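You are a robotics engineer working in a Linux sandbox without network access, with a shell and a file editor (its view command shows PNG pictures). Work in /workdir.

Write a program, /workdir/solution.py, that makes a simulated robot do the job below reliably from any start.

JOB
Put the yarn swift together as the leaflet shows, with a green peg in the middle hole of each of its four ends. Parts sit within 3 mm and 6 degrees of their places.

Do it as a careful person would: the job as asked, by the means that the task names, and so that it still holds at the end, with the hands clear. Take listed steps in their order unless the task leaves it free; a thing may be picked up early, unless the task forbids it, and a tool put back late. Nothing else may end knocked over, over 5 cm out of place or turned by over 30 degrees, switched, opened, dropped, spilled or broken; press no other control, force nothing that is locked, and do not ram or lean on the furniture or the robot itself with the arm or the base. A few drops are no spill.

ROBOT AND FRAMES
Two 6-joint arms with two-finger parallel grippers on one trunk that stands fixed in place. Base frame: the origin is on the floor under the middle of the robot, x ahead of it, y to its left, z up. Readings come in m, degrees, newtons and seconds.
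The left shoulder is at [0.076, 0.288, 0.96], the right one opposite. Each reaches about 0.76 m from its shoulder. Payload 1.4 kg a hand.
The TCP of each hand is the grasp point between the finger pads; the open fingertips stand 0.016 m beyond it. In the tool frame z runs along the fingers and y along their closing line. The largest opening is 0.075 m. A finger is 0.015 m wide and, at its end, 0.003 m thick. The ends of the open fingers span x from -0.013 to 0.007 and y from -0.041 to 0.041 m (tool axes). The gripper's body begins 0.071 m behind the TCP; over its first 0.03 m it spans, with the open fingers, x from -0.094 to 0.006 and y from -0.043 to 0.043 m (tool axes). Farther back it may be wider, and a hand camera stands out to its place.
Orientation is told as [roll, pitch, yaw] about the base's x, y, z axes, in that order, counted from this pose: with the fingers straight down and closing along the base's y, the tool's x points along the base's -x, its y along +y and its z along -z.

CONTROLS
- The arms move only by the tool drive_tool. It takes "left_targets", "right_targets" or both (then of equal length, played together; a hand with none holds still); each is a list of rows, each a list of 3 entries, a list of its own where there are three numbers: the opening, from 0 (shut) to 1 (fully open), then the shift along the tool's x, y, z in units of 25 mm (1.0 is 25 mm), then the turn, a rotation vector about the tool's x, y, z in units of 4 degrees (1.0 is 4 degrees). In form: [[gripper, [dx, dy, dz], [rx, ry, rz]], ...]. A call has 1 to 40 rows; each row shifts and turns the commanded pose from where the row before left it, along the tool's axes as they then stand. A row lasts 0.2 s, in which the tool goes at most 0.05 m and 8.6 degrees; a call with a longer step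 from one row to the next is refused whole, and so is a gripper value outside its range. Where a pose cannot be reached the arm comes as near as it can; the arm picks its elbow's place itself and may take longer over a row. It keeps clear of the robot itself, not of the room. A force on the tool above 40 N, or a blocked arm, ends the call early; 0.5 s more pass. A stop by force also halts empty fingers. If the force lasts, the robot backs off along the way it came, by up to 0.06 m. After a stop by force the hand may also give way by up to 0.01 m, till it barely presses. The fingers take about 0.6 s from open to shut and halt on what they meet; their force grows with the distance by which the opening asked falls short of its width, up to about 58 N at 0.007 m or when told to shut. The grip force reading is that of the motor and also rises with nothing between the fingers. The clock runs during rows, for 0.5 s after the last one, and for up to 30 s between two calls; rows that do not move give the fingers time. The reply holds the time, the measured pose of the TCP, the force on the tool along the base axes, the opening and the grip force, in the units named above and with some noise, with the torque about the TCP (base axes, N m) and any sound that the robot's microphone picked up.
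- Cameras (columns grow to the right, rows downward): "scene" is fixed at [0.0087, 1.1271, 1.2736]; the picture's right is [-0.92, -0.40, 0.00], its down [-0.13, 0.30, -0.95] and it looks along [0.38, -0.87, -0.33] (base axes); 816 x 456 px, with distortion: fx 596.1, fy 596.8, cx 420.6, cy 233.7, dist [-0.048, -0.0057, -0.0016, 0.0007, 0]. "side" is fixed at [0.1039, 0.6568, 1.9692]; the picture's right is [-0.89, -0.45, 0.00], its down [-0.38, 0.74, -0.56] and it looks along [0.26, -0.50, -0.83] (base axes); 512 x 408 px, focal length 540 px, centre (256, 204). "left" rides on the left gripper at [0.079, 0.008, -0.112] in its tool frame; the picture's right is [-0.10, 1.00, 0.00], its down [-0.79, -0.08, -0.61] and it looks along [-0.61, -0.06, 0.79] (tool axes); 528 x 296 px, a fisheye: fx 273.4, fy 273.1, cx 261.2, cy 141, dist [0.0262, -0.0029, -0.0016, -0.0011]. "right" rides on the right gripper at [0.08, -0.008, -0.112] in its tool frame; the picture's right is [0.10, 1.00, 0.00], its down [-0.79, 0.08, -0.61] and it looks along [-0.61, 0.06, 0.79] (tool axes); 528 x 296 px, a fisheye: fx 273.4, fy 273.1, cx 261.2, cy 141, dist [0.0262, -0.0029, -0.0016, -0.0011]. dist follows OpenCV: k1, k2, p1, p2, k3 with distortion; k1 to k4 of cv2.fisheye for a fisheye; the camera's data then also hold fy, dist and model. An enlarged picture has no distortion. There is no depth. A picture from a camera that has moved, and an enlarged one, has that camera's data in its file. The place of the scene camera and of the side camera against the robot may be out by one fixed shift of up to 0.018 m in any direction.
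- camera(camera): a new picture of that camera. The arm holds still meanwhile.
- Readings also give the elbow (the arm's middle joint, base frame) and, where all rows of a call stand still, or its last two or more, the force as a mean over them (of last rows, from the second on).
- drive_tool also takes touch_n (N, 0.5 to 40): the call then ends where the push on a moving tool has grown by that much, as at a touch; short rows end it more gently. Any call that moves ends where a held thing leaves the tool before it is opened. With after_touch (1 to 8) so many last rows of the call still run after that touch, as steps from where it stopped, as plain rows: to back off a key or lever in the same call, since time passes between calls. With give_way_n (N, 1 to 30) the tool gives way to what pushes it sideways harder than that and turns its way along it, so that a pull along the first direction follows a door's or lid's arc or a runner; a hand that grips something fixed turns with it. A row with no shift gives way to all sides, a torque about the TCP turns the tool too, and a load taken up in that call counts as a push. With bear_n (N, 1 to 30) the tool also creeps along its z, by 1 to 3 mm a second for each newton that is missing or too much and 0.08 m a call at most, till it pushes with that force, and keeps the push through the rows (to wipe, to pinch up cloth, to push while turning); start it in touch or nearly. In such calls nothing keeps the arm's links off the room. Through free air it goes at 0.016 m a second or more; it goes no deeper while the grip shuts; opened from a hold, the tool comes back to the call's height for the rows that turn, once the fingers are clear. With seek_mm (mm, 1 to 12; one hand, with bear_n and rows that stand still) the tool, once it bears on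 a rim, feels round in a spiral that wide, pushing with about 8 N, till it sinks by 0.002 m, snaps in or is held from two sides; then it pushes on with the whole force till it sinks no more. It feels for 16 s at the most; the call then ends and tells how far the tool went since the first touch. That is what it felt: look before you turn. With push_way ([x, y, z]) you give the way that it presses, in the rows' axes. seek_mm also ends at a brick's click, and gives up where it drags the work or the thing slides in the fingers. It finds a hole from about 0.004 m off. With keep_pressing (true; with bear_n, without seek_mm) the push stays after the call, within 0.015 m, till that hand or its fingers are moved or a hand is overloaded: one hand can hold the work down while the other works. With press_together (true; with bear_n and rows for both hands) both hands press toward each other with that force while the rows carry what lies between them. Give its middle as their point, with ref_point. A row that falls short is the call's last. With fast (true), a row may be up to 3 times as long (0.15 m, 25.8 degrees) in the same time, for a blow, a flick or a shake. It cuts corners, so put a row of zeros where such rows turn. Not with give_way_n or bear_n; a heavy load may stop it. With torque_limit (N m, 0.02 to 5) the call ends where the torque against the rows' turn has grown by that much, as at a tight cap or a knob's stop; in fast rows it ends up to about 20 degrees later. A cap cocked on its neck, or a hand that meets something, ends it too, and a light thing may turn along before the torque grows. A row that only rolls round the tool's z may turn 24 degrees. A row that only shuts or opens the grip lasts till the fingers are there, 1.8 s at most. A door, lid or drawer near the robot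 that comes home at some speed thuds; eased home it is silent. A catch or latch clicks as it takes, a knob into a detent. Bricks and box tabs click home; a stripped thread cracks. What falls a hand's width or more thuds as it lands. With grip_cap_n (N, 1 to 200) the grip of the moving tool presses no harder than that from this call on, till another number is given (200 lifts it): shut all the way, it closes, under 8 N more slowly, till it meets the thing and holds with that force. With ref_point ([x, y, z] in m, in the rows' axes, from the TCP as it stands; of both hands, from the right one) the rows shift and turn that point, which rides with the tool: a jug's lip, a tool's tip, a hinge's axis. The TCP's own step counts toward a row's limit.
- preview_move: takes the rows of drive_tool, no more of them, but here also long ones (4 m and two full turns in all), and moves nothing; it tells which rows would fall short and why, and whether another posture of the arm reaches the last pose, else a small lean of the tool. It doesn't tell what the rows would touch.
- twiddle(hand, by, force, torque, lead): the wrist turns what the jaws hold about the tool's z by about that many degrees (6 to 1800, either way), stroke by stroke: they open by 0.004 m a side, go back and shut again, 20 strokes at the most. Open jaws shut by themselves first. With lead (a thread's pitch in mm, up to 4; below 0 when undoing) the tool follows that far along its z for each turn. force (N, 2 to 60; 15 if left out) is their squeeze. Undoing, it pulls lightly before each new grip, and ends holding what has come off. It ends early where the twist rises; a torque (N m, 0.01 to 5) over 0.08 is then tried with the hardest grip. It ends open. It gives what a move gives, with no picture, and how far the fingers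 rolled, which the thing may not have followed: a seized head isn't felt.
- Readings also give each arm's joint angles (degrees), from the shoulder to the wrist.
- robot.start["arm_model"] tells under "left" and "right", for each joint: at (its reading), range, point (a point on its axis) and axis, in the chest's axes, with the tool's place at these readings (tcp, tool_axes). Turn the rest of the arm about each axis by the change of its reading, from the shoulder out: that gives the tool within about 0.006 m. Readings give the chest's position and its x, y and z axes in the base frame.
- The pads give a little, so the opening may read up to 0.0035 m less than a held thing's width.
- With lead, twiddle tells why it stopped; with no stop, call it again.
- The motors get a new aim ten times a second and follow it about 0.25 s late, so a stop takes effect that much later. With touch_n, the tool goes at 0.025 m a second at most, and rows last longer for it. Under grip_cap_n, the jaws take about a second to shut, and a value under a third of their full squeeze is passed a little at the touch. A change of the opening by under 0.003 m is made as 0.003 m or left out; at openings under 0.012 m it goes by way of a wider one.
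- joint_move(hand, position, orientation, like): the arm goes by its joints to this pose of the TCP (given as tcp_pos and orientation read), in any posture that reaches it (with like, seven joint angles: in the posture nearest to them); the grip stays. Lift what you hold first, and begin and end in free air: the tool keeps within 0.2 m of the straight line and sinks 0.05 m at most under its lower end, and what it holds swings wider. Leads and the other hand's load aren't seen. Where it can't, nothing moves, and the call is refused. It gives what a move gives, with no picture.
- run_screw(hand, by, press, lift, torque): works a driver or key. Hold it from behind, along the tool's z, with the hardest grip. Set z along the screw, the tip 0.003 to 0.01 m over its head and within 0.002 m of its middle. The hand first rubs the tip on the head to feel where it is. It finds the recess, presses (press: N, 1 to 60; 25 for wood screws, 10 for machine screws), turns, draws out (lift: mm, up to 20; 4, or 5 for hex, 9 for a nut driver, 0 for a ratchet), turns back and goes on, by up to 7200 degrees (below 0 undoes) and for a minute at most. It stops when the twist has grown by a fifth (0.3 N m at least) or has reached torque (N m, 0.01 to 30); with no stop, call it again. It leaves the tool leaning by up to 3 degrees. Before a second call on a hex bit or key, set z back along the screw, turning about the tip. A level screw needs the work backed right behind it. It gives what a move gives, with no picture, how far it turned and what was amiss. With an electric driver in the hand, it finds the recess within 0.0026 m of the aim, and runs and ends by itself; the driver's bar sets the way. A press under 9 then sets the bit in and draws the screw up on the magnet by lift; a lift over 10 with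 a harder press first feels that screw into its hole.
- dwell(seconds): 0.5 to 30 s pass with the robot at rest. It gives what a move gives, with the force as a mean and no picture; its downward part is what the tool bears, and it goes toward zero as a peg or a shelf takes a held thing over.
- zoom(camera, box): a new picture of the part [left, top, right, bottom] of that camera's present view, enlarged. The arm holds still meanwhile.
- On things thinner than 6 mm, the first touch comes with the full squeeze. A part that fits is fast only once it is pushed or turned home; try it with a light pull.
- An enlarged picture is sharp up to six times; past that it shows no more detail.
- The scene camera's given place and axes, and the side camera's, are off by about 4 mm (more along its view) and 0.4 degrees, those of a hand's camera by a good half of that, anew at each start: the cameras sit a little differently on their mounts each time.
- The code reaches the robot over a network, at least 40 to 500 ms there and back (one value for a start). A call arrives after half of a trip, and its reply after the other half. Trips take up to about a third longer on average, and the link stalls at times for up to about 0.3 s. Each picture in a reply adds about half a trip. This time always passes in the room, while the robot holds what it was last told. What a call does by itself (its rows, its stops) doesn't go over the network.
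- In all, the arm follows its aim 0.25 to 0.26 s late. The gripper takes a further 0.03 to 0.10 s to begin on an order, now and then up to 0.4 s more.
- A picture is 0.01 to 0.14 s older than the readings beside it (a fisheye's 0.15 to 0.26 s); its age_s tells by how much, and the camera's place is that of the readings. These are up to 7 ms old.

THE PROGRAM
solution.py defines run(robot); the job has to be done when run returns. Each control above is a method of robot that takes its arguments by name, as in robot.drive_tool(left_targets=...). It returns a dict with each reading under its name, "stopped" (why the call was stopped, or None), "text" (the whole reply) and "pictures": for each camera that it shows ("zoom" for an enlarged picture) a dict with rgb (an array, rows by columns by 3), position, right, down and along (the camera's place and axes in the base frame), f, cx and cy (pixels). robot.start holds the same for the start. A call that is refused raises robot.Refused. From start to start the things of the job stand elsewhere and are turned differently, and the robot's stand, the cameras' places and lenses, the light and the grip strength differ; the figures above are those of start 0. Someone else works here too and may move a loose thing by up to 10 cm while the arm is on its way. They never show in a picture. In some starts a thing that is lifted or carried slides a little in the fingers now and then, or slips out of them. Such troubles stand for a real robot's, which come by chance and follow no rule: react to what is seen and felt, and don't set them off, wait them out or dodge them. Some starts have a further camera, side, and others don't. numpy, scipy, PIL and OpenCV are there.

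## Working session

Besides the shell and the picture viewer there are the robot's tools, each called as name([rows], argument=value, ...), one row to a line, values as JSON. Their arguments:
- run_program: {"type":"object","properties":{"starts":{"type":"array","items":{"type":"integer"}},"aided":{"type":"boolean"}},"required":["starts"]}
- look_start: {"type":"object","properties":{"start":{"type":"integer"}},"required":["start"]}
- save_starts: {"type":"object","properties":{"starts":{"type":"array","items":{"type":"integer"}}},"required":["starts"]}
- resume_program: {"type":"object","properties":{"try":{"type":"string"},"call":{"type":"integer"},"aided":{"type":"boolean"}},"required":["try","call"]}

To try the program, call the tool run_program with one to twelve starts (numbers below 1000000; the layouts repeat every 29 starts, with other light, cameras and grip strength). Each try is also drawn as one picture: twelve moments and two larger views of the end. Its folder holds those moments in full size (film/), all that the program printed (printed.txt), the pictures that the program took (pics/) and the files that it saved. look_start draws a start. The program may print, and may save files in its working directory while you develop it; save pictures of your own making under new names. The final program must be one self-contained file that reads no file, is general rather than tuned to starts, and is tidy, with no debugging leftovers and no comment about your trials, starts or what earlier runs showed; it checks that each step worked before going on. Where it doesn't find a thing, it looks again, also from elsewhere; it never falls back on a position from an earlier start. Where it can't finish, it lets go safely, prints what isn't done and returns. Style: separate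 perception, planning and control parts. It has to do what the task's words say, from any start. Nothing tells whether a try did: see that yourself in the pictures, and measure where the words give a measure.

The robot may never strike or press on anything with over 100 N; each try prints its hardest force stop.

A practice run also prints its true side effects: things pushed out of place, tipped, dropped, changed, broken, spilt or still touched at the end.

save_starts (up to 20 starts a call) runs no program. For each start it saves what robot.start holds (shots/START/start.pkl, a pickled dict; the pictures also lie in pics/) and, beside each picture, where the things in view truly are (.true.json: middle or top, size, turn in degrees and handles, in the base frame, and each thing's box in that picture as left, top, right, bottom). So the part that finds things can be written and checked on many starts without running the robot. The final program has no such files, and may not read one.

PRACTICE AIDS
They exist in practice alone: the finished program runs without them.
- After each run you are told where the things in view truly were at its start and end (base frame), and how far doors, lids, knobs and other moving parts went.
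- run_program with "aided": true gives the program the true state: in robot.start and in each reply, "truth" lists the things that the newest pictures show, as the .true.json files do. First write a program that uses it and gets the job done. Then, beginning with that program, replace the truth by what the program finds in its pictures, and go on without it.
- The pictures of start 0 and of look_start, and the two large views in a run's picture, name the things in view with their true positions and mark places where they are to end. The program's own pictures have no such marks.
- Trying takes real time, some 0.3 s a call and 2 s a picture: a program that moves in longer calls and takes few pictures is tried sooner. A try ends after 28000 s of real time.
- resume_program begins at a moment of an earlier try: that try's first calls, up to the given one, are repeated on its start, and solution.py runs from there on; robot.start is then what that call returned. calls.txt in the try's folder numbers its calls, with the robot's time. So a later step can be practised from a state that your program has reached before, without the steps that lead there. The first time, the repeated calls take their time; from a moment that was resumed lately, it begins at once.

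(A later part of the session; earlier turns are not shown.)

```bash
cd /workdir; sed -n 328,772p src/b_perception.py
```

```text
def judge(picture, item, match):
    """Notes how well the picture bears the item out, by its weaker kind of edges."""
    edges = match.edges
    near = match.valid & (abs(edge_equations(picture, carry(item.pose, edges["point"]), match)[0]) < 1.2)
    coloured = match.likeness > 0.25
    good = near & (coloured | (match.contrast > 0.12) | (edges["colour"] == STEEL))
    telling = match.outline | edges["hole"]
    lengthwise = abs(edges["tangent"][:, np.subtract(*item.shape.bounds()).argmin()]) > 0.9999
    shares = [good[group].mean() for group in (telling & lengthwise, telling & ~lengthwise) if group.sum() >= 8]
    item.support = (0.7 * min(shares, default=0.0) + 0.3 * max(shares, default=0.0)) \
        * ramp((good & coloured).sum() / max(good.sum(), 1), 0.05, 0.3)
    item.seen = int(telling.sum())
    item.remoteness = picture.remoteness(item.place)
    middle = abs(edges["point"][:, 0]) < 0.021
    item.merit = (good & middle).sum() - 2.0 * (telling & middle & ~good).sum()


def peaks(score, threshold, gap, count):
    """Map cells of the best scores, at least gap apart."""
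    score, found = score.copy(), []
    while len(found) < count and score.max() > threshold:
        i, j = np.unravel_index(score.argmax(), score.shape)
        found.append((i, j))
        cv2.circle(score, (int(j), int(i)), int(gap / MAP_STEP), -1.0, -1)
    return found


def spot_slabs(picture, like, length, width, height, count=4):
    """Level poses at which a rectangle of this likeness and size may lie, best first."""
    like, seen = picture.from_above(like, height)
    evidence = cv2.resize((2 * like - 1) * seen, None, fx=0.5, fy=0.5, interpolation=cv2.INTER_AREA)
    rows, columns = evidence.shape
    side = int(np.hypot(rows, columns)) + 1
    inner = [int(size / MAP_STEP / 4) * 2 + 1 for size in (length, width)]
    outer = [inner[0] + 10, inner[1] + 6]
    best, best_yaw = np.full(evidence.shape, -1, np.float32), np.zeros(evidence.shape)
    for yaw in range(-90, 90, 3):
        warp = cv2.getRotationMatrix2D((columns / 2, rows / 2), -yaw, 1)
        warp[:, 2] += (side / 2 - columns / 2, side / 2 - rows / 2)
        turned = cv2.warpAffine(evidence, warp, (side, side))
        core, whole = (cv2.boxFilter(turned, -1, tuple(size[::-1]), normalize=False) for size in (inner, outer))
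        ring = np.prod(outer) - np.prod(inner)
        score = 0.6 * core / np.prod(inner) - 0.4 * (whole - core) / ring
        score = cv2.warpAffine(score, warp, (columns, rows), flags=cv2.INTER_LINEAR | cv2.WARP_INVERSE_MAP)
        best_yaw[score > best], best = yaw, np.maximum(score, best)
    best = cv2.resize(best, None, fx=2, fy=2, interpolation=cv2.INTER_CUBIC)
    return [level(MAP_X[i], MAP_Y[j], height, best_yaw[i // 2, j // 2])
            for i, j in peaks(best, 0.35, max(0.03, width), count)]


def spot_discs(picture, height, count=4):
    """Level poses at which a white ring with a dark hole may lie, best first."""
    light, seen = picture.from_above(np.log(picture.rgb[..., 1] + 0.05), height)
    white = picture.from_above(whiteness(picture.rgb), height)[0]
    radius = np.hypot(*np.mgrid[-18:19, -18:19]) * MAP_STEP

    def mean(image, near, far):
        kernel = ((radius >= near) & (radius <= far)).astype(np.float32)
        return cv2.filter2D(image, -1, kernel / kernel.sum())

    face = mean(light, 0.009, 0.019)
    blotchy = np.sqrt(np.maximum(mean(light**2, 0.009, 0.019) - face**2, 0))
    score = np.minimum(face - mean(light, 0, 0.003), 0.5) + np.minimum(face - mean(light, 0.027, 0.034), 0.3)
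    score = (score - 3 * blotchy) * (mean(white * seen, 0.009, 0.019) > 0.8) * seen
    return [level(MAP_X[i], MAP_Y[j], height) for i, j in peaks(score, 0.12, 0.03, count)]


def spot_pegs(picture, height, count=6):
    """Poses at which a peg may stand with its shoulder at this height, best first."""
    green = likeness(picture.rgb, GREEN)

    def layer(z):
        like, seen = picture.from_above(green, height + z)
        return cv2.blur((2 * like - 1) * seen, (5, 5))

    body = np.mean([layer(z) for z in np.linspace(0.005, PEG_LENGTH - 0.005, 6)], axis=0)
    ends = np.mean([layer(z) for z in (-0.022, -0.014, PEG_LENGTH + 0.014)], axis=0)
    return [level(MAP_X[i], MAP_Y[j], height) for i, j in peaks(0.7 * body - 0.3 * ends, 0.55, 0.04, count)]


def spot(picture, shape):
    """Guesses at where things of this shape are in the picture."""
    if shape is BOARD:
        like = np.max([likeness(picture.rgb, colour) for colour in (SLATE, WOOD, DARK, GREEN)], axis=0)
        return [Item(shape, pose, spread(100, 1, 0.3, 15))
                for pose in spot_slabs(picture, like, *BOARD_SIZE[:2], TABLE + BOARD_SIZE[2], count=3)]
    if shape is DISC:
        return [Item(shape, raised(pose, -DISC_HEIGHT / 2), spread(100, 4, 4, 0.01))
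                for pose in spot_discs(picture, TABLE + 0.016)]
    if shape is SEATED_PEG:
        return [Item(shape, pose, spread(100, 1, 1, 0.01))
                for height in (SOCKET_TOP, 2 * BAR_HEIGHT + DISC_HEIGHT) for pose in spot_pegs(picture, TABLE + height)]
    if shape is PEG:
        poses = spot_slabs(picture, likeness(picture.rgb, GREEN), PEG_LENGTH, 2 * PEG_RADIUS, TABLE + 0.011)
        return [Item(shape, pose @ turn("z", yaw) @ LYING @ shift(z=-PEG_LENGTH / 2), spread((5, 100), 100, (10, 4), 0.01))
                for pose in poses for yaw in (0, 180)]
    length = 2 * shape.bounds()[1][0]
    return [Item(shape, raised(pose, -0.005), spread(100, 8, (0.5, 2), 15))
            for pose in spot_slabs(picture, likeness(picture.rgb, shape.colour), length, BAR_WIDTH, TABLE + 0.022)]


PEGS = ("first peg", "second peg", "third peg", "fourth peg")
BOARDS = ("one board", "other board")
FEET, ARMS = ("base", "cross foot"), ("lower arm", "upper arm")
STAND = (*FEET, "disc")
SHAPES = {**dict.fromkeys(BOARDS, BOARD), "base": BASE, "cross foot": FOOT, "lower arm": LOWER_ARM,
          "upper arm": UPPER_ARM_BAR, **dict.fromkeys(PEGS, SEATED_PEG), "disc": DISC}
TWINS = {BASE: FOOT, FOOT: BASE, LOWER_ARM: UPPER_ARM_BAR, UPPER_ARM_BAR: LOWER_ARM}


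class Scene:
    """Where the things were last seen."""

    def __init__(self):
        self.things = {}
        self.lost = {}      # where things were last known to be before they went missing
        self.built = {}     # the parts of the swift so far, each with its place on the base
        self.swift = None   # the base's pose, as all the parts on its pin tell it
        self.spin = 0.0     # how far the arms have turned on the pin
        self.sockets = []   # those that pegs were taken from

    def besides(self, *names):
        return [item for name, item in self.things.items() if name not in names] + self.sockets

    def boards(self):
        return [self.things[name] for name in BOARDS if name in self.things]

    def obstacles(self, *names):
        """The things but these, and the room that the seated pegs would sweep if the arms turned."""
        pegs = [self.place_of(name) for name in PEGS if name in self.built]
        sweep = [Item(PEGS_SWEEP, level(*self.swift[:2, 3], pose[2, 3])) for pose in pegs[:1]]
        return self.besides(*names) + sweep

    def place_of(self, name):
        return self.swift @ turn("z", 0.0 if name in STAND else self.spin) @ self.built[name]

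    def expected(self, name):
        """The thing as remembered; set exactly level if it seems to rest as it should."""
        item = self.things[name]
        if item.held:
            return item
        if item.shape is PEG:
            return Item(PEG, item.pose, spread((2, 5), 5, (4, 2), 0.01))
        x, y, z = item.place
        on_board = nearest_gap([(x, y, TABLE + 0.003)], self.boards()) < 0
        if item.shape is BOARD:
            rest, lean = TABLE + BOARD_SIZE[2], 0.4
        elif item.shape is DISC:
            rest, lean = TABLE + on_board * BOARD_SIZE[2] + DISC_HEIGHT / 2, 0.3
        elif item.shape.boxes:
            rest, lean = TABLE + on_board * RAIL_TOP + BAR_HEIGHT / 2, 0.1
        else:
            rest, lean = TABLE + SOCKET_TOP, 1.2
        yaw = 3 if item.shape.boxes else 0.01
        if name in self.built:
            rocks = name not in STAND and "upper arm" in self.built
            return Item(item.shape, self.place_of(name), spread(3, 0.4, max(lean, 1.0 * rocks), yaw))
        if lean_of(item.pose) < 2.5 and abs(z - rest) < 0.005:
            return Item(item.shape, level(x, y, rest, yaw_of(item.pose)), spread(5, 0.4, lean, yaw))
        return Item(item.shape, item.pose, spread(5, 3, (1, 2) if item.shape.boxes else 3, yaw))

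    def update(self, items, unsure=()):
        """Remembers the items; hidden parts of the swift follow those that were seen."""
        self.things.update(items)
        on_pin = {name: items[name] for name in self.built if name in items and name not in (*PEGS, *unsure)}
        if not on_pin:
            return

        def turned(names):
            turns = [wrap(yaw_of(on_pin[name].pose) - yaw_of(self.place_of(name)), 180)
                     for name in names if name in on_pin]
            return np.mean(turns) if turns else 0.0

        weights = [item.pose[:2, :2] @ np.linalg.inv(item.doubt)[:2, :2] @ item.pose[:2, :2].T
                   for item in on_pin.values()]
        centre = np.linalg.solve(sum(weights), sum(w @ item.place[:2] for w, item in zip(weights, on_pin.values())))
        self.swift = level(*centre, self.swift[2, 3], yaw_of(self.swift) + turned(FEET))
        self.spin += turned(ARMS)
        self.arrange(set(self.built) - set(items))

    def arrange(self, names):
        for name in names:
            self.things[name] = replace(self.things[name], pose=self.place_of(name))


class Reckoning:
    """A Kalman filter over both arms' errors and the things' places (x, y and yaw).

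    A thing seen from two postures shows how the arm errs, and that in turn corrects the places
    of all the things that this arm has seen.
    """
    ARM_DOUBT = np.array([0.5, 0.8, 0.8, 4, 2, 4, 2.5, 2.5, 2.5, 25, 25, 25, 1, 1, 1, 0.3, 0.2, 0.2])
    TIP_DOUBT = 0.004       # the readings are much truer in position than in orientation
    PLANAR = [0, 1, 5]
    UNKNOWN, RESTLESS = spread(100, 0, 0, 30)[PLANAR], spread(0.7, 0, 0, 0.3)[PLANAR]

    def __init__(self, arms, scene):
        self.arms, self.scene = arms, scene
        self.joints = {arm.side: np.zeros(6) for arm in arms}
        blocks = {arm.side: self._arm_doubt(arm) for arm in arms}
        blocks.update(dict.fromkeys(SHAPES, np.diag(self.UNKNOWN**2)))
        self.covariance = block_diag(*blocks.values())
        ends = np.cumsum([len(block) for block in blocks.values()])
        self.slots = {name: np.arange(end - len(blocks[name]), end) for name, end in zip(blocks, ends)}

    def _arm_doubt(self, arm):
        doubt = np.diag(self.ARM_DOUBT**2)
        slope = arm.sensitivity(shift(*ARM_ROOT[arm.side] + (0.38, 0, -0.1)) @ pointing(10))[:3]
        gain = doubt @ slope.T @ np.linalg.inv(slope @ doubt @ slope.T + self.TIP_DOUBT**2 * np.eye(3))
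        return doubt - gain @ slope @ doubt

    def _fade(self, slots, kept, sizes):
        self.covariance[slots] *= kept
        self.covariance[:, slots] *= kept
        self.covariance[slots, slots] += np.square(sizes)

    def forget(self, name):
        self._fade(self.slots[name], 0.0, self.UNKNOWN)

    def expect(self, arm, read):
        """The tool's likely true pose at a new reading, and the covariance of that."""
        joints, slots = joints_of(arm.side, read)[0], self.slots[arm.side]
        kept = 0.98 * np.exp(-np.linalg.norm(joints - self.joints[arm.side]) / 60)
        sway = self.ARM_DOUBT[arm.SWAY] * (1 + (arm.joint_errors(read)[2] / 12)**2)
        self._fade(slots[arm.SWAY], kept, sway * np.sqrt(1 - kept**2))
        arm.errors[arm.SWAY] *= kept
        self.joints[arm.side] = joints
        slope = arm.sensitivity(read)
        doubt = slope @ self.covariance[np.ix_(slots, slots)] @ slope.T
        return arm.true_pose(read), doubt + np.diag(spread(0.1, 0.1, 0.01, 0.01)**2)

    def learn(self, arm, read, tool, items, guesses):
        """Takes in items as a picture with the tool at this pose shows them, and as they were expected."""
        guesses = dict(guesses)
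        for name, item in sorted(items.items(), key=lambda pair: pair[1].remoteness):
            built = name in self.scene.built
            if item.held or item.shape is PEG or built and name in PEGS:
                continue
            mark = "base" if built else name
            self._fade(self.slots[mark], 1.0, self.RESTLESS)
            for moved in (False, True):
                if moved:
                    self.forget(mark)
                seen = item.moved(arm.true_pose(read) @ inverse(tool))
                change = self._update(*self._surprise(arm, read, mark, seen, guesses[name], built and name in ARMS))
                if change is not None:
                    self._apply(change, guesses)
                    break

    def _surprise(self, arm, read, mark, seen, guess, spins):
        """How the thing as seen differs from the guess: the difference, its slope and its noise."""
        axes = block_diag(seen.pose[:3, :3], seen.pose[:3, :3])
        loose = guess.spread.copy()
        loose[self.PLANAR] = 0.0005, 0.0005, 0.003 if seen.shape.boxes and not spins else 1.0
        lever = np.eye(6)
        lever[:3, 3:] = np.cross(np.eye(3), seen.place - arm.true_pose(read)[:3, 3]).T
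        slope = np.zeros((6, len(self.covariance)))
        slope[:, self.slots[arm.side]] = -lever @ arm.sensitivity(read)
        slope[self.PLANAR, self.slots[mark]] = 1.0
        return (sway_between(guess.pose, seen.pose) + axes @ seen.leaning, slope,
                axes @ (seen.doubt + np.diag(loose**2)) @ axes.T)

    def _update(self, surprise, slope, noise):
        """The change that explains the surprise, or None if that is beyond belief."""
        weight = np.linalg.inv(slope @ self.covariance @ slope.T + noise)
        if surprise @ weight @ surprise > 25:
            return None
        gain = self.covariance @ slope.T @ weight
        self.covariance -= gain @ slope @ self.covariance
        self.covariance = (self.covariance + self.covariance.T) / 2
        return gain @ surprise

    def _apply(self, change, guesses):
        def motion(mark, pivot):
            x, y, yaw = change[self.slots[mark]]
            return swayed(pivot, (x, y, 0, 0, 0, yaw))

        scene = self.scene
        for arm in self.arms:
            arm.errors += change[self.slots[arm.side]]
        swift = motion("base", scene.swift[:3, 3]) if scene.built else None
        for things in (scene.things, guesses):
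            for name, item in things.items():
                things[name] = item.moved(swift if name in scene.built else motion(name, item.place))
        if scene.built:
            scene.swift = swift @ scene.swift


class Sighting:
    """What one picture shows: the items found in it, and its camera as corrected by them."""

    def __init__(self, picture, scene):
        self.picture, self.scene, self.items = picture, scene, {}

    def _cover(self, names):
        things = {**self.scene.things, **self.items}
        return [item for name, item in things.items() if name not in names and item.shape is not BOARD]

    def _accept(self, picture, items):
        motion = picture.pose @ inverse(self.picture.pose)
        self.items = {**{name: item.moved(motion) for name, item in self.items.items()}, **items}
        self.picture = picture

    def in_view(self, item):
        return self.picture.shows(carry(item.pose, item.shape.edges["point"])).mean()

    def confirm(self, guesses, unsure=()):
        """Fits the guesses together and keeps those that the picture bears out."""
        guesses = {name: item for name, item in guesses.items() if self.in_view(item) > 0.1}
        swift = [name for name in self.scene.built if name in guesses]
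        loose = [[name] for name, item in guesses.items()
                 if name not in swift and not item.held and item.shape is not BOARD]
        guesses.update({name: self._better_hold(name, item) for name, item in guesses.items() if item.held})
        for group in [swift] * bool(swift) + loose:
            others = self._cover(guesses) + [item for name, item in guesses.items() if name not in group]
            guesses.update(zip(group, self._better_start([guesses[name] for name in group], others)))
        for name in set(unsure) & set(guesses):
            guess, others = guesses[name], self._cover(guesses) + [guesses[other] for other in guesses if other != name]
            wide = replace(guess, spread=guess.spread * (3, 3, 2, 2, 2, 2))
            starts = [wide.moved(shift(z=height)) for height in (0.0, 0.006, 0.012)]
            guesses[name] = self._best_of(guess, starts, others)
        while guesses:
            picture, items = fit(self.picture, list(guesses.values()), self._cover(guesses))
            found = {name: item for name, item in zip(guesses, items) if item.found}
            if len(found) == len(guesses):
                return self._accept(picture, found)
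            guesses = {name: guesses[name] for name in found}

    def _better_start(self, guesses, others):
        """The guesses as they are, or shifted over the table together if that fits better."""
        motion = slide(self.picture, guesses, guesses + others)[1]
        slid = [guess.moved(motion) for guess in guesses]
        distance, angle = apart(guesses[0].pose, slid[0].pose)
        if distance < 0.003 and angle < 1:
            return guesses

        def borne_out(start):
            items = fit(self.picture, start, others)[1]
            return sum(item.support * item.seen for item in items) / (10 + sum(item.seen for item in items))

        return max(guesses, slid, key=borne_out)

    def _better_hold(self, name, guess):
        """The guess at a held part, allowing for it to have pivoted or slid between the fingers."""
        tool, others = self.picture.tool, self._cover([name])
        loose = replace(guess, spread=guess.spread * (2, 2, 4, 2, 2, 2))
        starts = [loose.moved(shift(z=-sink) @ tool @ turn("y", pivot) @ inverse(tool))
                  for pivot in (0, 4, -4, 8, -8, 13, -13, 19, -19, 26, -26) for sink in (0.0, 0.006, 0.012)]
        return self._best_of(guess, starts, others)

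    def _best_of(self, guess, starts, others):
        """The guess, at the pose of the first fit that is well borne out, or else of the best nearby."""
        def worth(item):
            distance, angle = apart(guess.pose, item.pose)
            return item.found * (item.support - 5 * distance - 0.003 * angle) * np.sqrt(item.seen)

        best = guess
        for count, start in enumerate([guess, *starts]):
            best = max(best, fit(self.picture, [start], others)[1][0], key=worth)
            if best.support > max(0.78, 0.94 - 0.08 * count):
                break
        return replace(guess, pose=best.pose)

    def find_swift(self):
        """Puts the scene's swift where the picture shows it, however it was shifted or its arms spun."""
        scene = self.scene
        stand, rotor = ([name for name in scene.built if (name in STAND) == low] for low in (True, False))

        def best_motion(names, centres, widest, reach):
            items, pivot = [scene.expected(name) for name in names], scene.swift[:3, 3]
            trials = []
            for centre, yaw in itertools.product(centres, np.arange(-widest, widest + 1, 12)):
                jump = swayed(pivot, (*centre[:2] - pivot[:2], 0, 0, 0, np.radians(yaw)))
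                moved = [item.moved(jump) for item in items]
                score, motion = slide(self.picture, moved, moved + self._cover(names), reach)
                trials.append((score * (1 - abs(yaw) / 900), motion @ jump))
            return max(trials, key=lambda trial: trial[0])[1]

        top = scene.things[(rotor or stand)[0]]
        likely = spot_slabs(self.picture, likeness(self.picture.rgb, top.shape.colour),
                            2 * top.shape.bounds()[1][0], BAR_WIDTH, top.place[2] + BAR_HEIGHT / 2)
        centres = [pose[:3, 3] for pose in [scene.swift, *likely]
                   if np.linalg.norm((pose - scene.swift)[:2, 3]) < 0.16
                   and all(np.linalg.norm(pose[:2, 3] - item.place[:2]) > 0.03 for item in self._cover(scene.built)
                           if not item.held)]
        scene.swift = best_motion(rotor or stand, centres, 180 if set(rotor) & set(PEGS) else 84, 0.012) @ scene.swift
        scene.arrange(scene.built)
        if rotor:
            scene.swift, scene.spin = scene.swift @ turn("z", scene.spin), 0.0
            yaw = yaw_of(best_motion(stand, [scene.swift[:3, 3]], 84, 0.002))
            scene.swift, scene.spin = scene.swift @ turn("z", yaw), -yaw
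            scene.arrange(scene.built)

    def is_twin(self, name, item):
        """Whether the middle of this bar looks more like that of its look-alike."""
        if item.shape not in TWINS:
            return False
        twin = Item(TWINS[item.shape], item.pose, spread(1, 1, 0.3, 0.3))
        own = replace(twin, shape=item.shape)
        merits = [fit(self.picture, [guess], self._cover([name]))[1][0].merit for guess in (own, twin)]
        return merits[1] >= merits[0]

    def in_line(self, first, second):
        """Whether one of two things hides the other's middle."""
        return any(front.shape.hides(carry(inverse(front.pose) @ back.pose, [np.mean(back.shape.bounds(), axis=0)]),
                                     carry(inverse(front.pose), self.picture.eye))[0]
                   for front, back in ((first, second), (second, first)))

    def _tilts(self):
        """The picture with its camera as told and, while that is in much doubt, tilted either way."""
        sizes, axes = np.linalg.eigh(self.picture.doubt[3:5, 3:5])
        step = np.r_[0, 0, 0, np.sqrt(sizes[-1]) * axes[:, -1], 0]
        counts = (0, 1, -1, 2, -2) if sizes[-1] > np.radians(2)**2 else (0,)
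        return [self.picture.moved(swayed(self.picture.tool[:3, 3], count * step)) for count in counts]

    def discover(self, name):
        """Searches the whole picture for a thing; returns whether it is there."""
        shape = SHAPES[name]
        best = (SURE_SUPPORT - 0.1 * (shape is DISC), None)     # the disc is as light as the table
        taken = [item for other, item in {**self.scene.things, **self.items}.items()
                 if other != name and item.shape.colour == shape.colour]
        gap = 0.15 if shape is BOARD else 0.025 if shape.boxes else 0.05
        for picture in self._tilts():
            for guess in spot(picture, shape) + (spot(picture, PEG) if name in self.scene.lost and name in PEGS else []):
                trial = copy.copy(self)
                trial._accept(picture, {})
                if picture.remoteness(guess.place) > FARTHEST_VIEW or trial.in_view(guess) < 0.4 \
                        or any(np.linalg.norm(guess.place[:2] - other.place[:2]) < gap for other in taken):
                    continue
                trial.confirm({name: guess})
                item = trial.items.get(name)
                if trial.picture is not picture and item.support > best[0] and trial._plainly_shows(name, taken):
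                    best = item.support, trial
            if best[0] > 0.92:
                break
        if best[1]:
            self.picture, self.items = best[1].picture, best[1].items
        return bool(best[1])

    def _plainly_shows(self, name, alike):
        """Whether enough of a thing is in view to tell it from its look-alikes."""
        item = self.items[name]
        return self.in_view(item) > (0.5 if item.shape is BOARD else 0.7) and self.picture.shows(item.place[None])[0] \
            and not any(self.in_line(item, other) for other in alike) and not self.is_twin(name, item)
```

```bash
cd /workdir; cat src/c_planning.py src/d_control.py
```

```text
# ======================================================================================
# Planning
# ======================================================================================

SIDES = {"left": 1, "right": -1}
PEG_HOLE = HOLE_OFFSETS[1]
DISC_SEAT = (BAR_HEIGHT + DISC_HEIGHT) / 2
ARM_SEAT = BAR_HEIGHT + DISC_HEIGHT
CLASH = 100.0           # the cost from which on a plan may touch something on its way
SHIFTING_COST = 15.0    # what it takes to be worth moving the base before building on it


@dataclass
class Grip:
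    """A way to hold a part."""
    tool: np.ndarray    # the tool's pose in the part's frame
    width: float
    opening: float      # of the fingers on the way to the part and away from it
    depth: float        # how far the fingertips reach down past the part's top
    cost: float
    fine: bool = True   # whether the part can be fitted in this grip, and not only be shifted


@dataclass
class Transfer:
    """How one hand takes a part, turned by spin about its axis, and sets it down again."""
    side: str
    grip: Grip
    spin: float
    seat_spin: float
    cost: float


@dataclass
class Drag:
    """How one hand draws a part over the table with its shut fingertips."""
    side: str
    tool: np.ndarray    # the tool's pose, from the part's place along the room's axes
    way: np.ndarray


def on_fingertips(tool):
    """The tool's pose, shifted so that the lowest corner of the fingertips is at the origin."""
    z, rear, front, _ = FINGER_SECTIONS[0]
    return shift(*-min(carry(tool, [(rear, 0, z), (front, 0, z)]), key=lambda corner: corner[2])) @ tool


def grip_at(x, tip_height, tilt):
    """The tool pose whose lowest fingertip corner is at this height."""
    return shift(x, 0, tip_height + on_fingertips(pointing(tilt))[2, 3]) @ pointing(tilt)


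def grips_for(shape):
    """The grips that suit a part, and the turns about its axis that leave it the same."""
    if shape is DISC:
        return [Grip(grip_at(-0.012 * np.sin(np.radians(tilt)) - 0.002, -0.0035, tilt), 2 * DISC_RADIUS, 0.066,
                     0.01, (tilt / 12)**2, fine=tilt < 30) for tilt in (5, 15, 22, 28, 35, 42, 47)], range(0, 360, 15)
    if shape is SEATED_PEG:
        return [Grip(grip_at(0.0, PEG_LENGTH - depth, tilt), 2 * PEG_RADIUS, 0.04, depth,
                     ((tilt - 15) / 10)**2 + 100 * (0.05 - depth))
                for tilt in (10, 20, 28, 35, 42) for depth in (0.05, 0.03)], range(0, 360, 15)
    if shape is PEG:    # lying; fingers that lean toward the tenon can stand it up
        return [Grip(inverse(LYING) @ grip_at(0.065, -0.0055, tilt), 2 * PEG_RADIUS, 0.036, 0.014,
                     abs(tilt + 32) / 10, fine=tilt < -20) for tilt in (-32, -25, -10, 5, 20, 35)], range(0, 360, 10)
    return [Grip(grip_at(-offset, -0.0045, tilt), BAR_WIDTH, 0.052, 0.014,
                 ((tilt - 15) / 9)**2 + 700 * (offset - 0.048))
            for tilt in (5, 15, 25, 35) for offset in (0.048, 0.065)], (0, 180)


def reach_cost(margin):
    return np.where(margin > 2, np.maximum(38 - margin, 0)**2 / 30, np.inf)


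def crowding_cost(tool, opening, things):
    """The cost of having the hand close to things; beyond CLASH if it would touch them."""
    fingers, body = (carry(tool, points) for points in gripper_points(opening))
    boards, others = ([item for item in things if (item.shape is BOARD) == flat] for flat in (True, False))
    floor = min(fingers[:, 2].min() - TABLE, nearest_gap(fingers, boards), body[:, 2].min() - TABLE, nearest_gap(body, boards))
    gap = min(nearest_gap(fingers, others), nearest_gap(body, others) - 0.005, 10 * floor)
    return 2000 * max(0.0, 0.012 - gap) if gap > 0 else CLASH - 5000 * gap


def best_spin(arm, poses, grip, spins, things):
    """The cheapest way to have the tool at a part in the first pose, and go on to the others: cost and spin."""
    tools = np.array([[pose @ turn("z", spin) @ grip.tool for spin in spins] for pose in poses])
    costs = reach_cost(np.minimum(arm.margin(tools), arm.margin(raised(tools, 0.05))).min(axis=0))
    costs = costs + 0.02 * abs(arm.read_joints(tools[0])[0][:, 5])
    costs[tools[0, :, 2, 3] - abs(tools[0, :, 2, 1]) * grip.opening < TABLE] = np.inf
    best = (np.inf, 0.0)
    for k in np.argsort(costs):
        if costs[k] < best[0]:
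            best = min(best, (costs[k] + crowding_cost(tools[0, k], grip.opening, things), spins[k]))
    return best


def plan_transfer(arms, item, seats, things, fitting=True):
    """The easiest way for one hand to bring the item to the first seat and on to the others, or None."""
    grips, spins = grips_for(item.shape)
    best = None
    for arm, grip in itertools.product(arms, [grip for grip in grips if grip.fine or not fitting]):
        take, spin = best_spin(arm, [item.pose], grip, spins, things)
        if take + grip.cost < (best.cost if best else 2 * CLASH):
            put, seat_spin = best_spin(arm, seats, grip, spins, things)
            if take + put + grip.cost < (best.cost if best else 2 * CLASH):
                best = Transfer(arm.side, grip, spin, seat_spin, take + put + grip.cost)
    return best


def table_points(scene, inset, step):
    """Points that are surely well on the table: those within the span of the two boards."""
    rim = np.concatenate([carry(board.pose, board.shape.edges["point"]) for board in scene.boards()])
    span = cv2.convexHull(rim[:, :2].astype(np.float32))
    return [(x, y) for x in np.arange(0.3, 0.66, step) for y in np.arange(-0.27, 0.28, step)
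            if cv2.pointPolygonTest(span, (x, y), True) > inset]


def plan_relay(arms, scene, name, seats):
    """A place from which the part can be taken for fitting, and the transfer to there; or None."""
    item, things = scene.things[name], scene.besides(name)
    points = item.shape.edges["point"][::3]
    middle = shift(*np.mean(item.shape.bounds(), axis=0))
    attitude = (LYING if item.shape.colour == GREEN else np.eye(4)) @ inverse(middle)
    yaws, rest = range(0, 360, 360 if item.shape is DISC else 45), TABLE - carry(attitude, points)[:, 2].min()
    places = [level(x, y, rest, yaw) @ attitude for x, y in table_points(scene, 0.05, 0.04) for yaw in yaws]
    places = [place for place in places if nearest_gap(carry(place, points) * (1, 1, 0) + (TABLE + 0.003) * UP, things) > 0.02]
    if item.shape is PEG and lean_of(item.pose) > 86:
        places += [swayed((item.pose @ middle)[:3, 3], np.radians([0, 0, 0, 0, 0, yaw])) @ item.pose for yaw in yaws[1:]]
    onward = [plan_transfer(arms, replace(item, pose=place), seats, things) for place in places]
    best = (2 * CLASH, None)
    for cost, k in sorted((plan.cost, k) for k, plan in enumerate(onward) if plan and plan.cost < CLASH):
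        transfer = cost < best[0] and plan_transfer(arms, item, [places[k]], things, fitting=False)
        if transfer and cost + transfer.cost < best[0]:
            best = cost + transfer.cost, (places[k], transfer)
    return best[1]


def plan_drag(arms, scene, name):
    """How to draw a flat part that is too far off for a grip nearer to an arm, or None."""
    item, things = scene.things[name], scene.besides(name)
    arm = min(arms, key=lambda arm: np.linalg.norm(item.place - ARM_ROOT[arm.side]))
    away = (item.place - ARM_ROOT[arm.side]) * (1, 1, 0)
    bearing = np.degrees(np.arctan2(away[1], away[0]))
    rim = carry(raised(item.pose, 0.002), item.shape.edges["point"][::3])
    ways = [np.zeros(3)]
    for aside in (0, 20, -20, 40, -40, 60, -60):
        steps = -np.arange(0.005, 0.13, 0.005)[:, None] * turn("z", bearing + aside)[:3, 0]
        ways += itertools.takewhile(lambda way: nearest_gap(rim + way, things) > 0.002, steps)
    way = min(ways, key=lambda way: np.linalg.norm(away + way) + 0.1 * np.linalg.norm(way))
    touch = shift(*0.012 * unit(way)) @ level(0, 0, rim[:, 2].max() - 0.002 - item.place[2], bearing)

    def cost(tool):
        tools = [shift(*item.place + share * way) @ tool for share in (0, 1)]
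        return sum(reach_cost(arm.margin(raised(pose, 0.02))) + crowding_cost(pose, 0.0, things) for pose in tools)

    tool = min((touch @ on_fingertips(pointing(tilt) @ turn("z", spin))
                for tilt in range(40, 70, 4) for spin in (-90, -75, -60, 60, 75, 90)), key=cost)
    return Drag(arm.side, tool, way) if np.linalg.norm(way) > 0.01 and cost(tool) < CLASH else None


def footprint(half_length, step=0.02):
    """Points around a bar that lies along x."""
    xs = np.linspace(-half_length, half_length, round(2 * half_length / step) + 1)
    return np.array([(x, y, 0) for x in xs for y in (-BAR_WIDTH / 2, BAR_WIDTH / 2)])


def site_costs(sites, bar_arm, peg_arm, boards, loose):
    """What it would cost to build the swift with its base at each of these poses."""
    def cheapest(arm, seats, shape, spins):
        costs = [reach_cost(arm.margin(raised(seats @ turn("z", spin) @ grip.tool, 0.04))) + grip.cost
                 for grip in grips_for(shape)[0] for spin in spins]
        return np.min(costs, axis=0)

    costs = sum(2 * cheapest(bar_arm, sites @ level(0, 0, ARM_SEAT, yaw), FOOT, (0, 180)) for yaw in (0, 90))
    for yaw in range(0, 360, 90):
        holes = (sites @ turn("z", yaw) @ shift(PEG_HOLE, 0, ARM_SEAT + BAR_HEIGHT / 2))[:, :3, 3]
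        away = holes - ARM_ROOT[peg_arm.side]
        seats = np.tile(np.eye(4), (len(sites), 1, 1))
        seats[:, :3, 3] = holes
        seats[:, :3, :3] = Rotation.from_rotvec(np.outer(np.arctan2(away[:, 1], away[:, 0]), UP)).as_matrix()
        costs = costs + cheapest(peg_arm, seats, SEATED_PEG, (0,))
    bar = footprint(FOOT_LENGTH / 2)
    cross = np.r_[bar, carry(turn("z", 90), bar)]
    feet = (cross @ sites[:, :3, :3].transpose(0, 2, 1) + sites[:, None, :3, 3]).reshape(-1, 3)
    gaps = [np.ones(len(feet))]
    for item in boards + loose:
        feet[:, 2] = item.place[2] - 0.002 * (item.shape is BOARD)
        gaps.append(item.shape.distance(carry(inverse(item.pose), feet)) - 0.02 * (item.shape is DISC))
    gap = np.min(gaps, axis=0).reshape(len(sites), -1).min(axis=1)
    return costs + np.where(gap > 0.012, 1000 * np.maximum(0.03 - gap, 0), np.inf)


def plan_site(arms, scene):
    """Where to build: the base's own pose, or a pose between the boards that suits both arms."""
    base, boards = scene.things["base"], scene.boards()
    loose = scene.besides("base", *BOARDS)
    bar_arm, peg_arm = sorted(arms, key=lambda arm: -SIDES[arm.side] * scene.things["cross foot"].place[1])
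    sites = np.array([level(x, y, TABLE + BAR_HEIGHT / 2, yaw)
                      for x, y in table_points(scene, 0.115, 0.015) for yaw in range(0, 180, 15)])
    costs = site_costs(np.r_[base.pose[None], sites], bar_arm, peg_arm, boards, loose)
    outside = np.linalg.norm(sites[:, :3, 3] - base.place, axis=1).min() > 0.02
    best = (costs[0] + CLASH * outside, None)
    for k in np.argsort(costs[1:])[:40]:
        if costs[k + 1] + SHIFTING_COST < best[0]:
            transfer = plan_transfer(arms, base, [sites[k]], scene.besides("base"))
            if transfer:
                best = min(best, (costs[k + 1] + SHIFTING_COST + 0.2 * transfer.cost, k), key=lambda pair: pair[0])
    return base.pose if best[1] is None else sites[best[1]]


def overview(arm, point, swing=0.0):
    """A tool pose from which the hand's camera has the surroundings of the point in clear view."""
    away = np.subtract(point[:2], ARM_ROOT[arm.side][:2])
    target = level(*point[:2], TABLE + 0.04, np.degrees(np.arctan2(away[1], away[0])) + swing)
    poses = np.array([target @ pointing(tilt) @ turn("y", -sight) @ shift(z=-distance) @ turn("y", sight)
                      @ shift(*-CAMERA_PLACE) for distance in (0.45, 0.4, 0.35) for sight in (17, 11)
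                      for tilt in (25, 20, 30, 15, 10, 38)])
    poses = poses[poses[:, 2, 3] > TABLE + 0.19]
    return poses[np.argmax(np.minimum(arm.margin(poses), 11))]


def blend(side, start, end, shares):
    """Poses on the straight line between two, turning as the joints would."""
    first, last = joints_of(side, np.array([start, end]))[0]
    poses = [forward(side, first + share * (last - first)) for share in shares]
    return [rigid(pose[:3, :3], start[:3, 3] + share * (end - start)[:3, 3]) for pose, share in zip(poses, shares)]


def plan_route(arm, start, goal, opening, load, things):
    """Waypoints to the goal: straight if the way is free, else as little higher as needed."""
    points = np.concatenate([*gripper_points(opening), load])

    def gap(poses):
        return nearest_gap(np.concatenate([carry(pose, points) for pose in poses]), things)

    needed = min(0.018, 0.9 * gap([start]), 0.9 * gap([goal]))
    for lift in np.arange(0.0, 0.2, 0.02):
        height = min(start[2, 3], goal[2, 3]) + lift
        first, last = (raised(pose, max(0.0, height - pose[2, 3])) for pose in (start, goal))
        if gap(blend(arm.side, first, last, np.linspace(0, 1, 25))) >= needed:
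            break
    return [first, last, goal]


# ======================================================================================
# Control
# ======================================================================================

ROW_SHIFT, ROW_TURN, ROWS_PER_CALL = 0.025, 4.0, 40
LARGEST_LAG = spread(12, 25, 3, 3)
WIDE_VIEW = np.radians([-41, -31, 41, 31])


class Mishap(Exception):
    """A step went wrong in a way that calls for a fresh look and another go."""


class SwiftLost(Mishap):
    """The swift is not where it was last seen."""


class Hand:
    """One arm with its gripper and camera; all poses are true ones, as far as they are known."""

    def __init__(self, robot, side):
        self.robot, self.side, self.arm = robot, side, ArmModel(side)
        self._note(robot.start)
        shot = robot.start["pictures"][side]
        self.focal, self.centre, self.size = shot["f"], (shot["cx"], shot["cy"]), shot["rgb"].shape[1::-1]
        self.mount = self.told_mount = inverse(self.read) @ camera_pose(shot)
        self.aim, self.order = self.read, min(1.0, self.opening / FULL_OPENING)
        self.lag, self.trail, self.gains = np.zeros(6), np.zeros(6), None

    def _note(self, reply):
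        angles = reply[f"{self.side}_orientation"]
        self.read = rigid(Rotation.from_euler("xyz", angles, degrees=True).as_matrix() @ FINGERS_DOWN,
                          reply[f"{self.side}_tcp_pos"])
        self.opening = reply[f"{self.side}_gripper_width"]

    @property
    def pose(self):
        return self.arm.true_pose(self.read)

    def _drive(self, aims, **options):
        """Sends the commanded pose through the aims."""
        aims = [self.aim, *aims, aims[-1]]
        steps = [untwist(inverse(first) @ second) for first, second in zip(aims, aims[1:])]
        rows = [[self.order, (step[:3] / ROW_SHIFT).tolist(), (np.degrees(step[3:]) / ROW_TURN).tolist()]
                for step in steps]
        for step in np.diff(joints_of(self.side, np.array(aims))[0], axis=0):
            self.trail = np.clip(self.trail + step, -JOINT_PLAY, JOINT_PLAY)
        for first in range(0, len(rows), ROWS_PER_CALL):
            reply = self.robot.drive_tool(**{f"{self.side}_targets": rows[first:first + ROWS_PER_CALL]}, **options)
            self._note(reply)
            if reply["stopped"]:
                self.aim = self.read
                raise Mishap(f"the {self.side} hand was stopped ({reply['stopped']})")
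        self.aim = aims[-1]

    def _glide(self, waypoints, pace):
        """Rows' aims through the waypoints, easing in and out of each leg.

        The arm strays from its readings where the joints' errors change quickly, so it goes slowly there.
        """
        aims, start, shares = [], self.aim, np.linspace(0, 1, 9)
        for end in waypoints:
            poses = blend(self.side, start, end, shares)
            joints, errors = joints_of(self.side, np.array(poses))[0], [self.arm.joint_errors(pose) for pose in poses]
            steps = np.c_[np.array([apart(*pair) for pair in zip(poses, poses[1:])]) / (pace, 4),
                          np.diff(joints, axis=0) / 4.5, np.diff(errors, axis=0) / 0.6]
            rows = np.r_[0, np.cumsum(abs(steps).max(axis=1))]
            count = int(np.ceil(rows[-1] - 0.01))
            eased = rows[-1] * (1 - np.cos(np.pi * np.arange(1, count) / max(count, 1))) / 2
            aims += blend(self.side, start, end, np.interp(eased, rows, shares)) + [end] * (count > 0)
            start = end
        return aims or [start]

    def move(self, *waypoints, pace=0.025):
        """Goes through free air; ends within a few millimetres of the last waypoint."""
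        for _ in range(2):
            self._drive(self._glide([self.arm.read_pose(pose) for pose in waypoints], pace))
            if np.all(abs(sway_between(self.read, self.aim)) < LARGEST_LAG):
                return
            self.aim, waypoints = self.read, waypoints[-1:]     # the robot has cut a row short

    def nudge(self, goal, pace=0.008, touching=False):
        """Goes to a pose nearby, making up for the arm's sag and for the play of joints that turn back."""
        start = joints_of(self.side, self.aim)[0] - self.trail
        if not touching:
            self.lag = np.clip(sway_between(self.read, forward(self.side, start)), -2 * LARGEST_LAG, 2 * LARGEST_LAG)
        goal = self.arm.read_pose(goal)
        end = joints_of(self.side, swayed(goal[:3, 3], self.lag) @ goal)[0]
        trail = np.where(abs(end - start) > JOINT_PLAY / 4, np.sign(end - start) * JOINT_PLAY, self.trail)
        self._drive(self._glide([forward(self.side, joints + trail) for joints in (start, end)], pace))

    def give(self, point):
        """The motion by which the soft arm yields to one newton that pushes up at the point."""
        joints, tip = joints_of(self.side, self.read)[0], self.pose[:3, 3]
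        slopes = np.array([sway_between(self.read, forward(self.side, joints + 0.01 * step)) for step in np.eye(6)])
        slopes /= np.radians(0.01)
        return slopes.T @ (slopes @ np.r_[UP, np.cross(point - tip, UP)] / JOINT_STIFFNESS)

    def press(self, point, force):
        """Pushes straight down at the point with about this force, and lets up again."""
        low = swayed(self.aim[:3, 3], -force * self.give(point)) @ self.aim
        self._drive(blend(self.side, self.aim, low, [0.2, 0.4, 0.6, 0.8, 1, 1, 1, 0.6, 0.3, 0]))

    def stir(self, radius):
        """Circles sideways about the present aim, to free a part that rests on a rim."""
        angles = np.radians(np.arange(0, 481, 40))
        self._drive([shift(radius * np.cos(angle), radius * np.sin(angle)) @ self.aim for angle in angles] + [self.aim])

    def set_opening(self, opening):
        self.order = opening / FULL_OPENING
        self._drive([self.aim] * 3)

    def wait(self, seconds):
        self._note(self.robot.dwell(seconds=seconds))

    def view_of(self, points):
        """The angles, left, top, right and bottom, within which the camera sees the points."""
        local = carry(inverse(self.pose @ self.mount), points)
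        angles = unit(local[:, :2]) * np.arctan2(np.hypot(local[:, 0], local[:, 1]), local[:, 2])[:, None]
        return np.r_[angles.min(axis=0) - 0.05, angles.max(axis=0) + 0.05]

    def picture(self, reckoning, view):
        box = np.clip(view * self.focal + np.tile(self.centre, 2), 0, np.tile(self.size, 2))
        shot = self.robot.zoom(camera=self.side, box=[int(edge) for edge in box])["pictures"]["zoom"]
        self.read = camera_pose(shot) @ inverse(self.told_mount)
        picture = Picture(shot, self.mount, *reckoning.expect(self.arm, self.read), self.opening, self.gains)
        self.gains = picture.gains
        return picture

    def recentre(self, offset):
        """Takes in that the camera shows the middle of the jaws this far along the tool's y."""
        self.mount = shift(y=-offset) @ self.mount
        self.arm.errors[self.arm.TOOL] += (0, 1000 * offset, 0)
```

```bash
cd /workdir; sed -n 1,290p src/e_job.py
```

```text
SURVEY_POINTS = [(0.45, 0.3), (0.45, 0.03), (0.58, 0.32), (0.72, 0.4), (0.6, 0.05), (0.36, 0.28), (0.33, 0.03)]


class Unfinished(Exception):
    """The job cannot be taken any further."""


@dataclass
class Load:
    """What the working hand holds."""
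    name: str
    plan: Transfer
    pose: np.ndarray    # in the tool frame
    origin: np.ndarray  # the tool's pose when it took the part


class Workplace:
    """The two hands, what they know of the table, and their ways of moving and looking about."""

    def __init__(self, robot):
        self.hands = {side: Hand(robot, side) for side in SIDES}
        self.arms = [hand.arm for hand in self.hands.values()]
        self.scene = Scene()
        self.reckoning = Reckoning(self.arms, self.scene)
        self.hand = None    # the hand at work; the other one waits aside
        self.load = None

    def travel(self, goal):
        hand, load, points = self.hand, self.load, np.zeros((0, 3))
        if load:
            points = carry(load.pose, self.scene.things[load.name].shape.edges["point"][::3])
        hand.move(*plan_route(hand.arm, hand.pose, goal, hand.opening, points, self.scene.obstacles(load and load.name)))

    def park(self):
        if self.hand:
            self.travel(level(0.24, 0.34 * SIDES[self.hand.side], TABLE + 0.28) @ pointing(10))
        self.hand = None

    def use(self, side):
        if self.hand is not self.hands[side]:
            self.park()
            self.hand = self.hands[side]
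        return self.hand

    def look(self, view=WIDE_VIEW, unsure=(), missing=(), swift_lost=False, far=False):
        """Takes a picture, updates the scene and the arms' models; returns the names seen.

        Unless it looks far, it leaves out distant things that were once seen from nearer.
        """
        scene, hand, load = self.scene, self.hand, self.load
        picture = hand.picture(self.reckoning, view)
        if load:
            shape = scene.things[load.name].shape
            doubt = spread((0.4, 1), 0.5, (0.7, 1.5), 0.7 if shape.boxes else 0.01)
            scene.things[load.name] = Item(shape, picture.tool @ load.pose, doubt, True, inverse(load.pose)[:3, 3])
        sighting = Sighting(picture, scene)
        if swift_lost:
            sighting.find_swift()
        new = [name for name in missing if sighting.discover(name)]
        scene.things.update(sighting.items)
        limit = FARTHEST_VIEW if far else 0.55
        guesses = {name: scene.expected(name) for name, item in scene.things.items() if name in new or item.held
                   or name not in BOARDS and picture.remoteness(item.place) < max(limit, 1.2 * item.remoteness)}
        for name in unsure:
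            guess = scene.expected(name)
            guesses[name] = replace(guess, spread=spread(3, 3, 3, 3 if guess.shape.boxes else 0.01))
        for name in [*new, *unsure]:
            if name not in scene.built:
                self.reckoning.forget(name)
        sighting.confirm(guesses, unsure)
        self.reckoning.learn(hand.arm, hand.read, sighting.picture.tool, sighting.items, guesses)
        motion = hand.pose @ inverse(sighting.picture.tool)
        scene.update({name: item.moved(motion) for name, item in sighting.items.items()}, unsure)
        if load and load.name in sighting.items:
            load.pose = inverse(hand.pose) @ scene.things[load.name].pose
        return set(sighting.items)

    def missing(self):
        return [name for name in SHAPES if name not in self.scene.things]

    def survey(self, least=0):
        """Looks the table over with both hands until every thing is found."""
        views = itertools.product((0, 35, -35), SURVEY_POINTS, ("right", "left"))
        for count, (swing, (x, y), side) in enumerate(views):
            if count >= least and not self.missing():
                return
            hand = self.use(side)
            self.travel(overview(hand.arm, (x, y * SIDES[side]), swing))
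            self.look(missing=self.missing(), far=True)
        raise Unfinished("could not find the " + ", ".join(self.missing()))

    def lose(self, name, place):
        self.scene.built.pop(name, None)
        self.scene.things.pop(name)
        self.scene.lost[name] = place

    def search(self, name):
        """Looks for a thing that is no longer where it was: nearby first, then all over."""
        for swing in (0, 40, -40):
            self.travel(overview(self.hand.arm, self.scene.lost[name], swing))
            if name in self.look(missing=[name], far=True):
                return
        self.survey()

    def views_of_swift(self, unsure=()):
        """Looks at the swift from side after side, even if it was shifted or its arms have spun; yields the names seen."""
        scene = self.scene
        wanted = [name for name in (*FEET, *ARMS) if name in scene.built and name not in unsure]
        for swing in (0, 35, -35, 65, -65):
            self.travel(overview(self.hand.arm, scene.swift[:3, 3], swing))
            for swift_lost in (False, True):
                before = scene.swift, scene.spin
                seen = self.look(unsure=unsure, swift_lost=swift_lost, far=True)
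                if wanted[-1] in seen and len(seen & set(wanted)) >= min(2, len(wanted)):
                    yield seen
                    break
                scene.swift, scene.spin = before
                scene.arrange(scene.built)

    def search_swift(self):
        if not any(self.views_of_swift()):
            raise Unfinished("could not find the swift")


# ======================================================================================
# The job
# ======================================================================================

@dataclass(eq=False)
class Step:
    """A part and where it belongs."""
    name: str
    place: np.ndarray   # the part's final pose, in the frame of its host
    host: str           # the part that it goes into; None for the swift's axis or the table
    gate: float         # its height over that place where it meets the pin or the hole


@dataclass
class Misfit:
    """How a part stands to its seat."""
    height: float
    miss: np.ndarray    # of its leading end from the seat's axis, along the room's x and y
    lean: float
    twist: float

    @classmethod
    def of(cls, item, seat):
        local = inverse(seat) @ item.pose
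        end = carry(local, (0, 0, -TENON_LENGTH * (item.shape is PEG))) * (1, 1, 0)
        return cls(local[2, 3], (seat[:3, :3] @ end)[:2], lean_of(local),
                   abs(wrap(yaw_of(local), 180)) if item.shape.boxes else 0.0)


class Builder(Workplace):
    """Takes the parts one by one and fits them."""

    def seat(self, step):
        """The part's place on its host as that was last seen."""
        return (self.scene.things[step.host].pose if step.host else self.scene.swift) @ step.place

    @staticmethod
    def hosts(step):
        """The parts that show where the seat is."""
        return {step.host} if step.host else set(FEET)

    def level_seat(self, step, turned=0.0):
        """The part's place with the swift at rest, and its arms turned on by this much."""
        swift = self.scene.swift
        rest = self.scene.place_of(step.host) if step.host else swift
        return swift @ turn("z", turned) @ inverse(swift) @ rest @ step.place

    def seats(self, step):
        """Where the hand has to bring the part: a peg also turns the arms back square."""
        return [self.level_seat(step, turned) for turned in (0.0, -self.scene.spin)[:1 + (step.name in PEGS)]]

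    def tool_at(self, seat, height):
        """The tool pose that holds the load this high over the seat."""
        return raised(seat, height) @ turn("z", self.load.plan.seat_spin) @ inverse(self.load.pose)

    # ---- taking and letting go

    def spot_again(self, name):
        """Makes sure that a thing is still where the hand is going."""
        if name not in self.look():
            self.hand.move(raised(self.hand.pose, 0.03))
            self.lose(name, self.scene.things[name].place)
            raise Mishap(f"the {name} is not where it was")

    def reach_for(self, name, plan):
        """Brings the open fingers round the part, looking before every step."""
        hand, grip, things = self.use(plan.side), plan.grip, self.scene.things
        things[name] = replace(things[name], pose=things[name].pose @ turn("z", plan.spin))
        clear, lined_up = grip.depth + 0.012, False
        hand.set_opening(grip.opening)
        self.travel(raised(things[name].pose @ grip.tool, clear + 0.04))
        for count in range(16):
            if lined_up:
                self.look()     # from this low the part may be hard to make out
            else:
                self.spot_again(name)
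            grasp = things[name].pose @ grip.tool
            off = (hand.pose - grasp)[:3, 3]
            aside, angle = np.hypot(*off[:2]), apart(hand.pose, grasp)[1]
            if np.linalg.norm(off) < 0.0018 + 0.0002 * count and angle < 2 + 0.1 * count:
                return
            if aside > 0.015 and off[2] < clear - 0.005:
                hand.nudge(raised(hand.pose, clear - off[2]))
            lined_up = off[2] < clear + 0.01 and aside < 0.0045 and angle < 4
            hand.nudge(raised(grasp, 0.0 if lined_up else clear))
        raise Mishap(f"the hand did not get to the {name}")

    def take(self, name, plan, lift=True):
        self.reach_for(name, plan)
        hand, scene = self.hand, self.scene
        item = scene.things[name]
        load = Load(name, plan, inverse(hand.pose) @ item.pose, hand.pose)
        hand.set_opening(0.0)
        if abs(hand.opening - plan.grip.width) > 0.005:
            hand.set_opening(plan.grip.opening)
            raise Mishap(f"the fingers did not close on the {name}")
        self.load = load
        if item.shape is SEATED_PEG:
            scene.things[name] = replace(item, shape=PEG)
            scene.sockets += [Item(SOCKET, item.pose)] * (item.place[2] < TABLE + SOCKET_TOP + 0.005)
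        if lift:
            hand.move(raised(hand.pose, 0.04), pace=0.008)
        if name in self.watch_load():
            offset = carry(load.pose, plan.grip.tool[:3, 3])[1]
            hand.recentre(offset)
            load.pose = shift(y=-offset) @ load.pose

    def holds(self):
        return self.hand.opening > self.load.plan.grip.width - 0.008

    def watch_load(self, view=WIDE_VIEW):
        """Looks at the held part and what is around it; returns the names seen."""
        if not self.holds():
            raise Mishap(f"the {self.load.name} has slipped out")
        return self.look(view)

    def let_go(self):
        hand, name, grip, things = self.hand, self.load.name, self.load.plan.grip, self.scene.things
        shape, pose = things[name].shape, hand.pose @ self.load.pose
        things[name] = Item(SEATED_PEG if shape is PEG and lean_of(pose) < 45 else shape, pose)
        self.load = None
        hand.set_opening(grip.opening)
        hand.move(raised(hand.pose, grip.depth + 0.04), pace=0.012)

    def set_down(self, place):
        """Sets the held part on the table, lets go of it and sees where it has come to rest."""
        name = self.load.name
        self.travel(self.tool_at(place, 0.03))
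        for _ in range(6):
            self.watch_load()
            height = self.scene.things[name].place[2] - place[2, 3]
            if height < 0.0015:
                break
            self.hand.nudge(self.tool_at(place, 0.004 if height > 0.015 else -0.002))
        self.let_go()
        if name not in self.look(unsure=[name]):
            self.lose(name, place[:3, 3])

    def drag(self, name, plan):
        """Draws a flat part nearer with the shut fingertips."""
        hand, things = self.use(plan.side), self.scene.things

        def touch(height):
            return shift(*things[name].place + height * UP) @ plan.tool

        hand.set_opening(0.0)
        self.travel(touch(0.06))
        for height in (0.02, 0.006, 0.005):
            self.look()
            hand.nudge(touch(height))
        hand.nudge(touch(-0.007))
        hand.nudge(shift(*plan.way) @ touch(-0.007), touching=True)
        hand.move(raised(hand.pose, 0.05), pace=0.012)
        hand.set_opening(FULL_OPENING)
        self.lose(name, things[name].place + plan.way)

    def fetch(self, step):
        """Takes a part for fitting or, if it lies badly for that, brings it to lie better."""
        name, scene, seats, started = step.name, self.scene, self.seats(step), self.is_started(step)
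        plan = plan_transfer(self.arms, scene.things[name], seats, scene.besides(name))
        if not started and (not plan or plan.cost > CLASH):
            relay = plan_relay(self.arms, scene, name, seats)
            if relay:
                self.take(name, relay[1])
                return self.set_down(relay[0])
        if plan:
```

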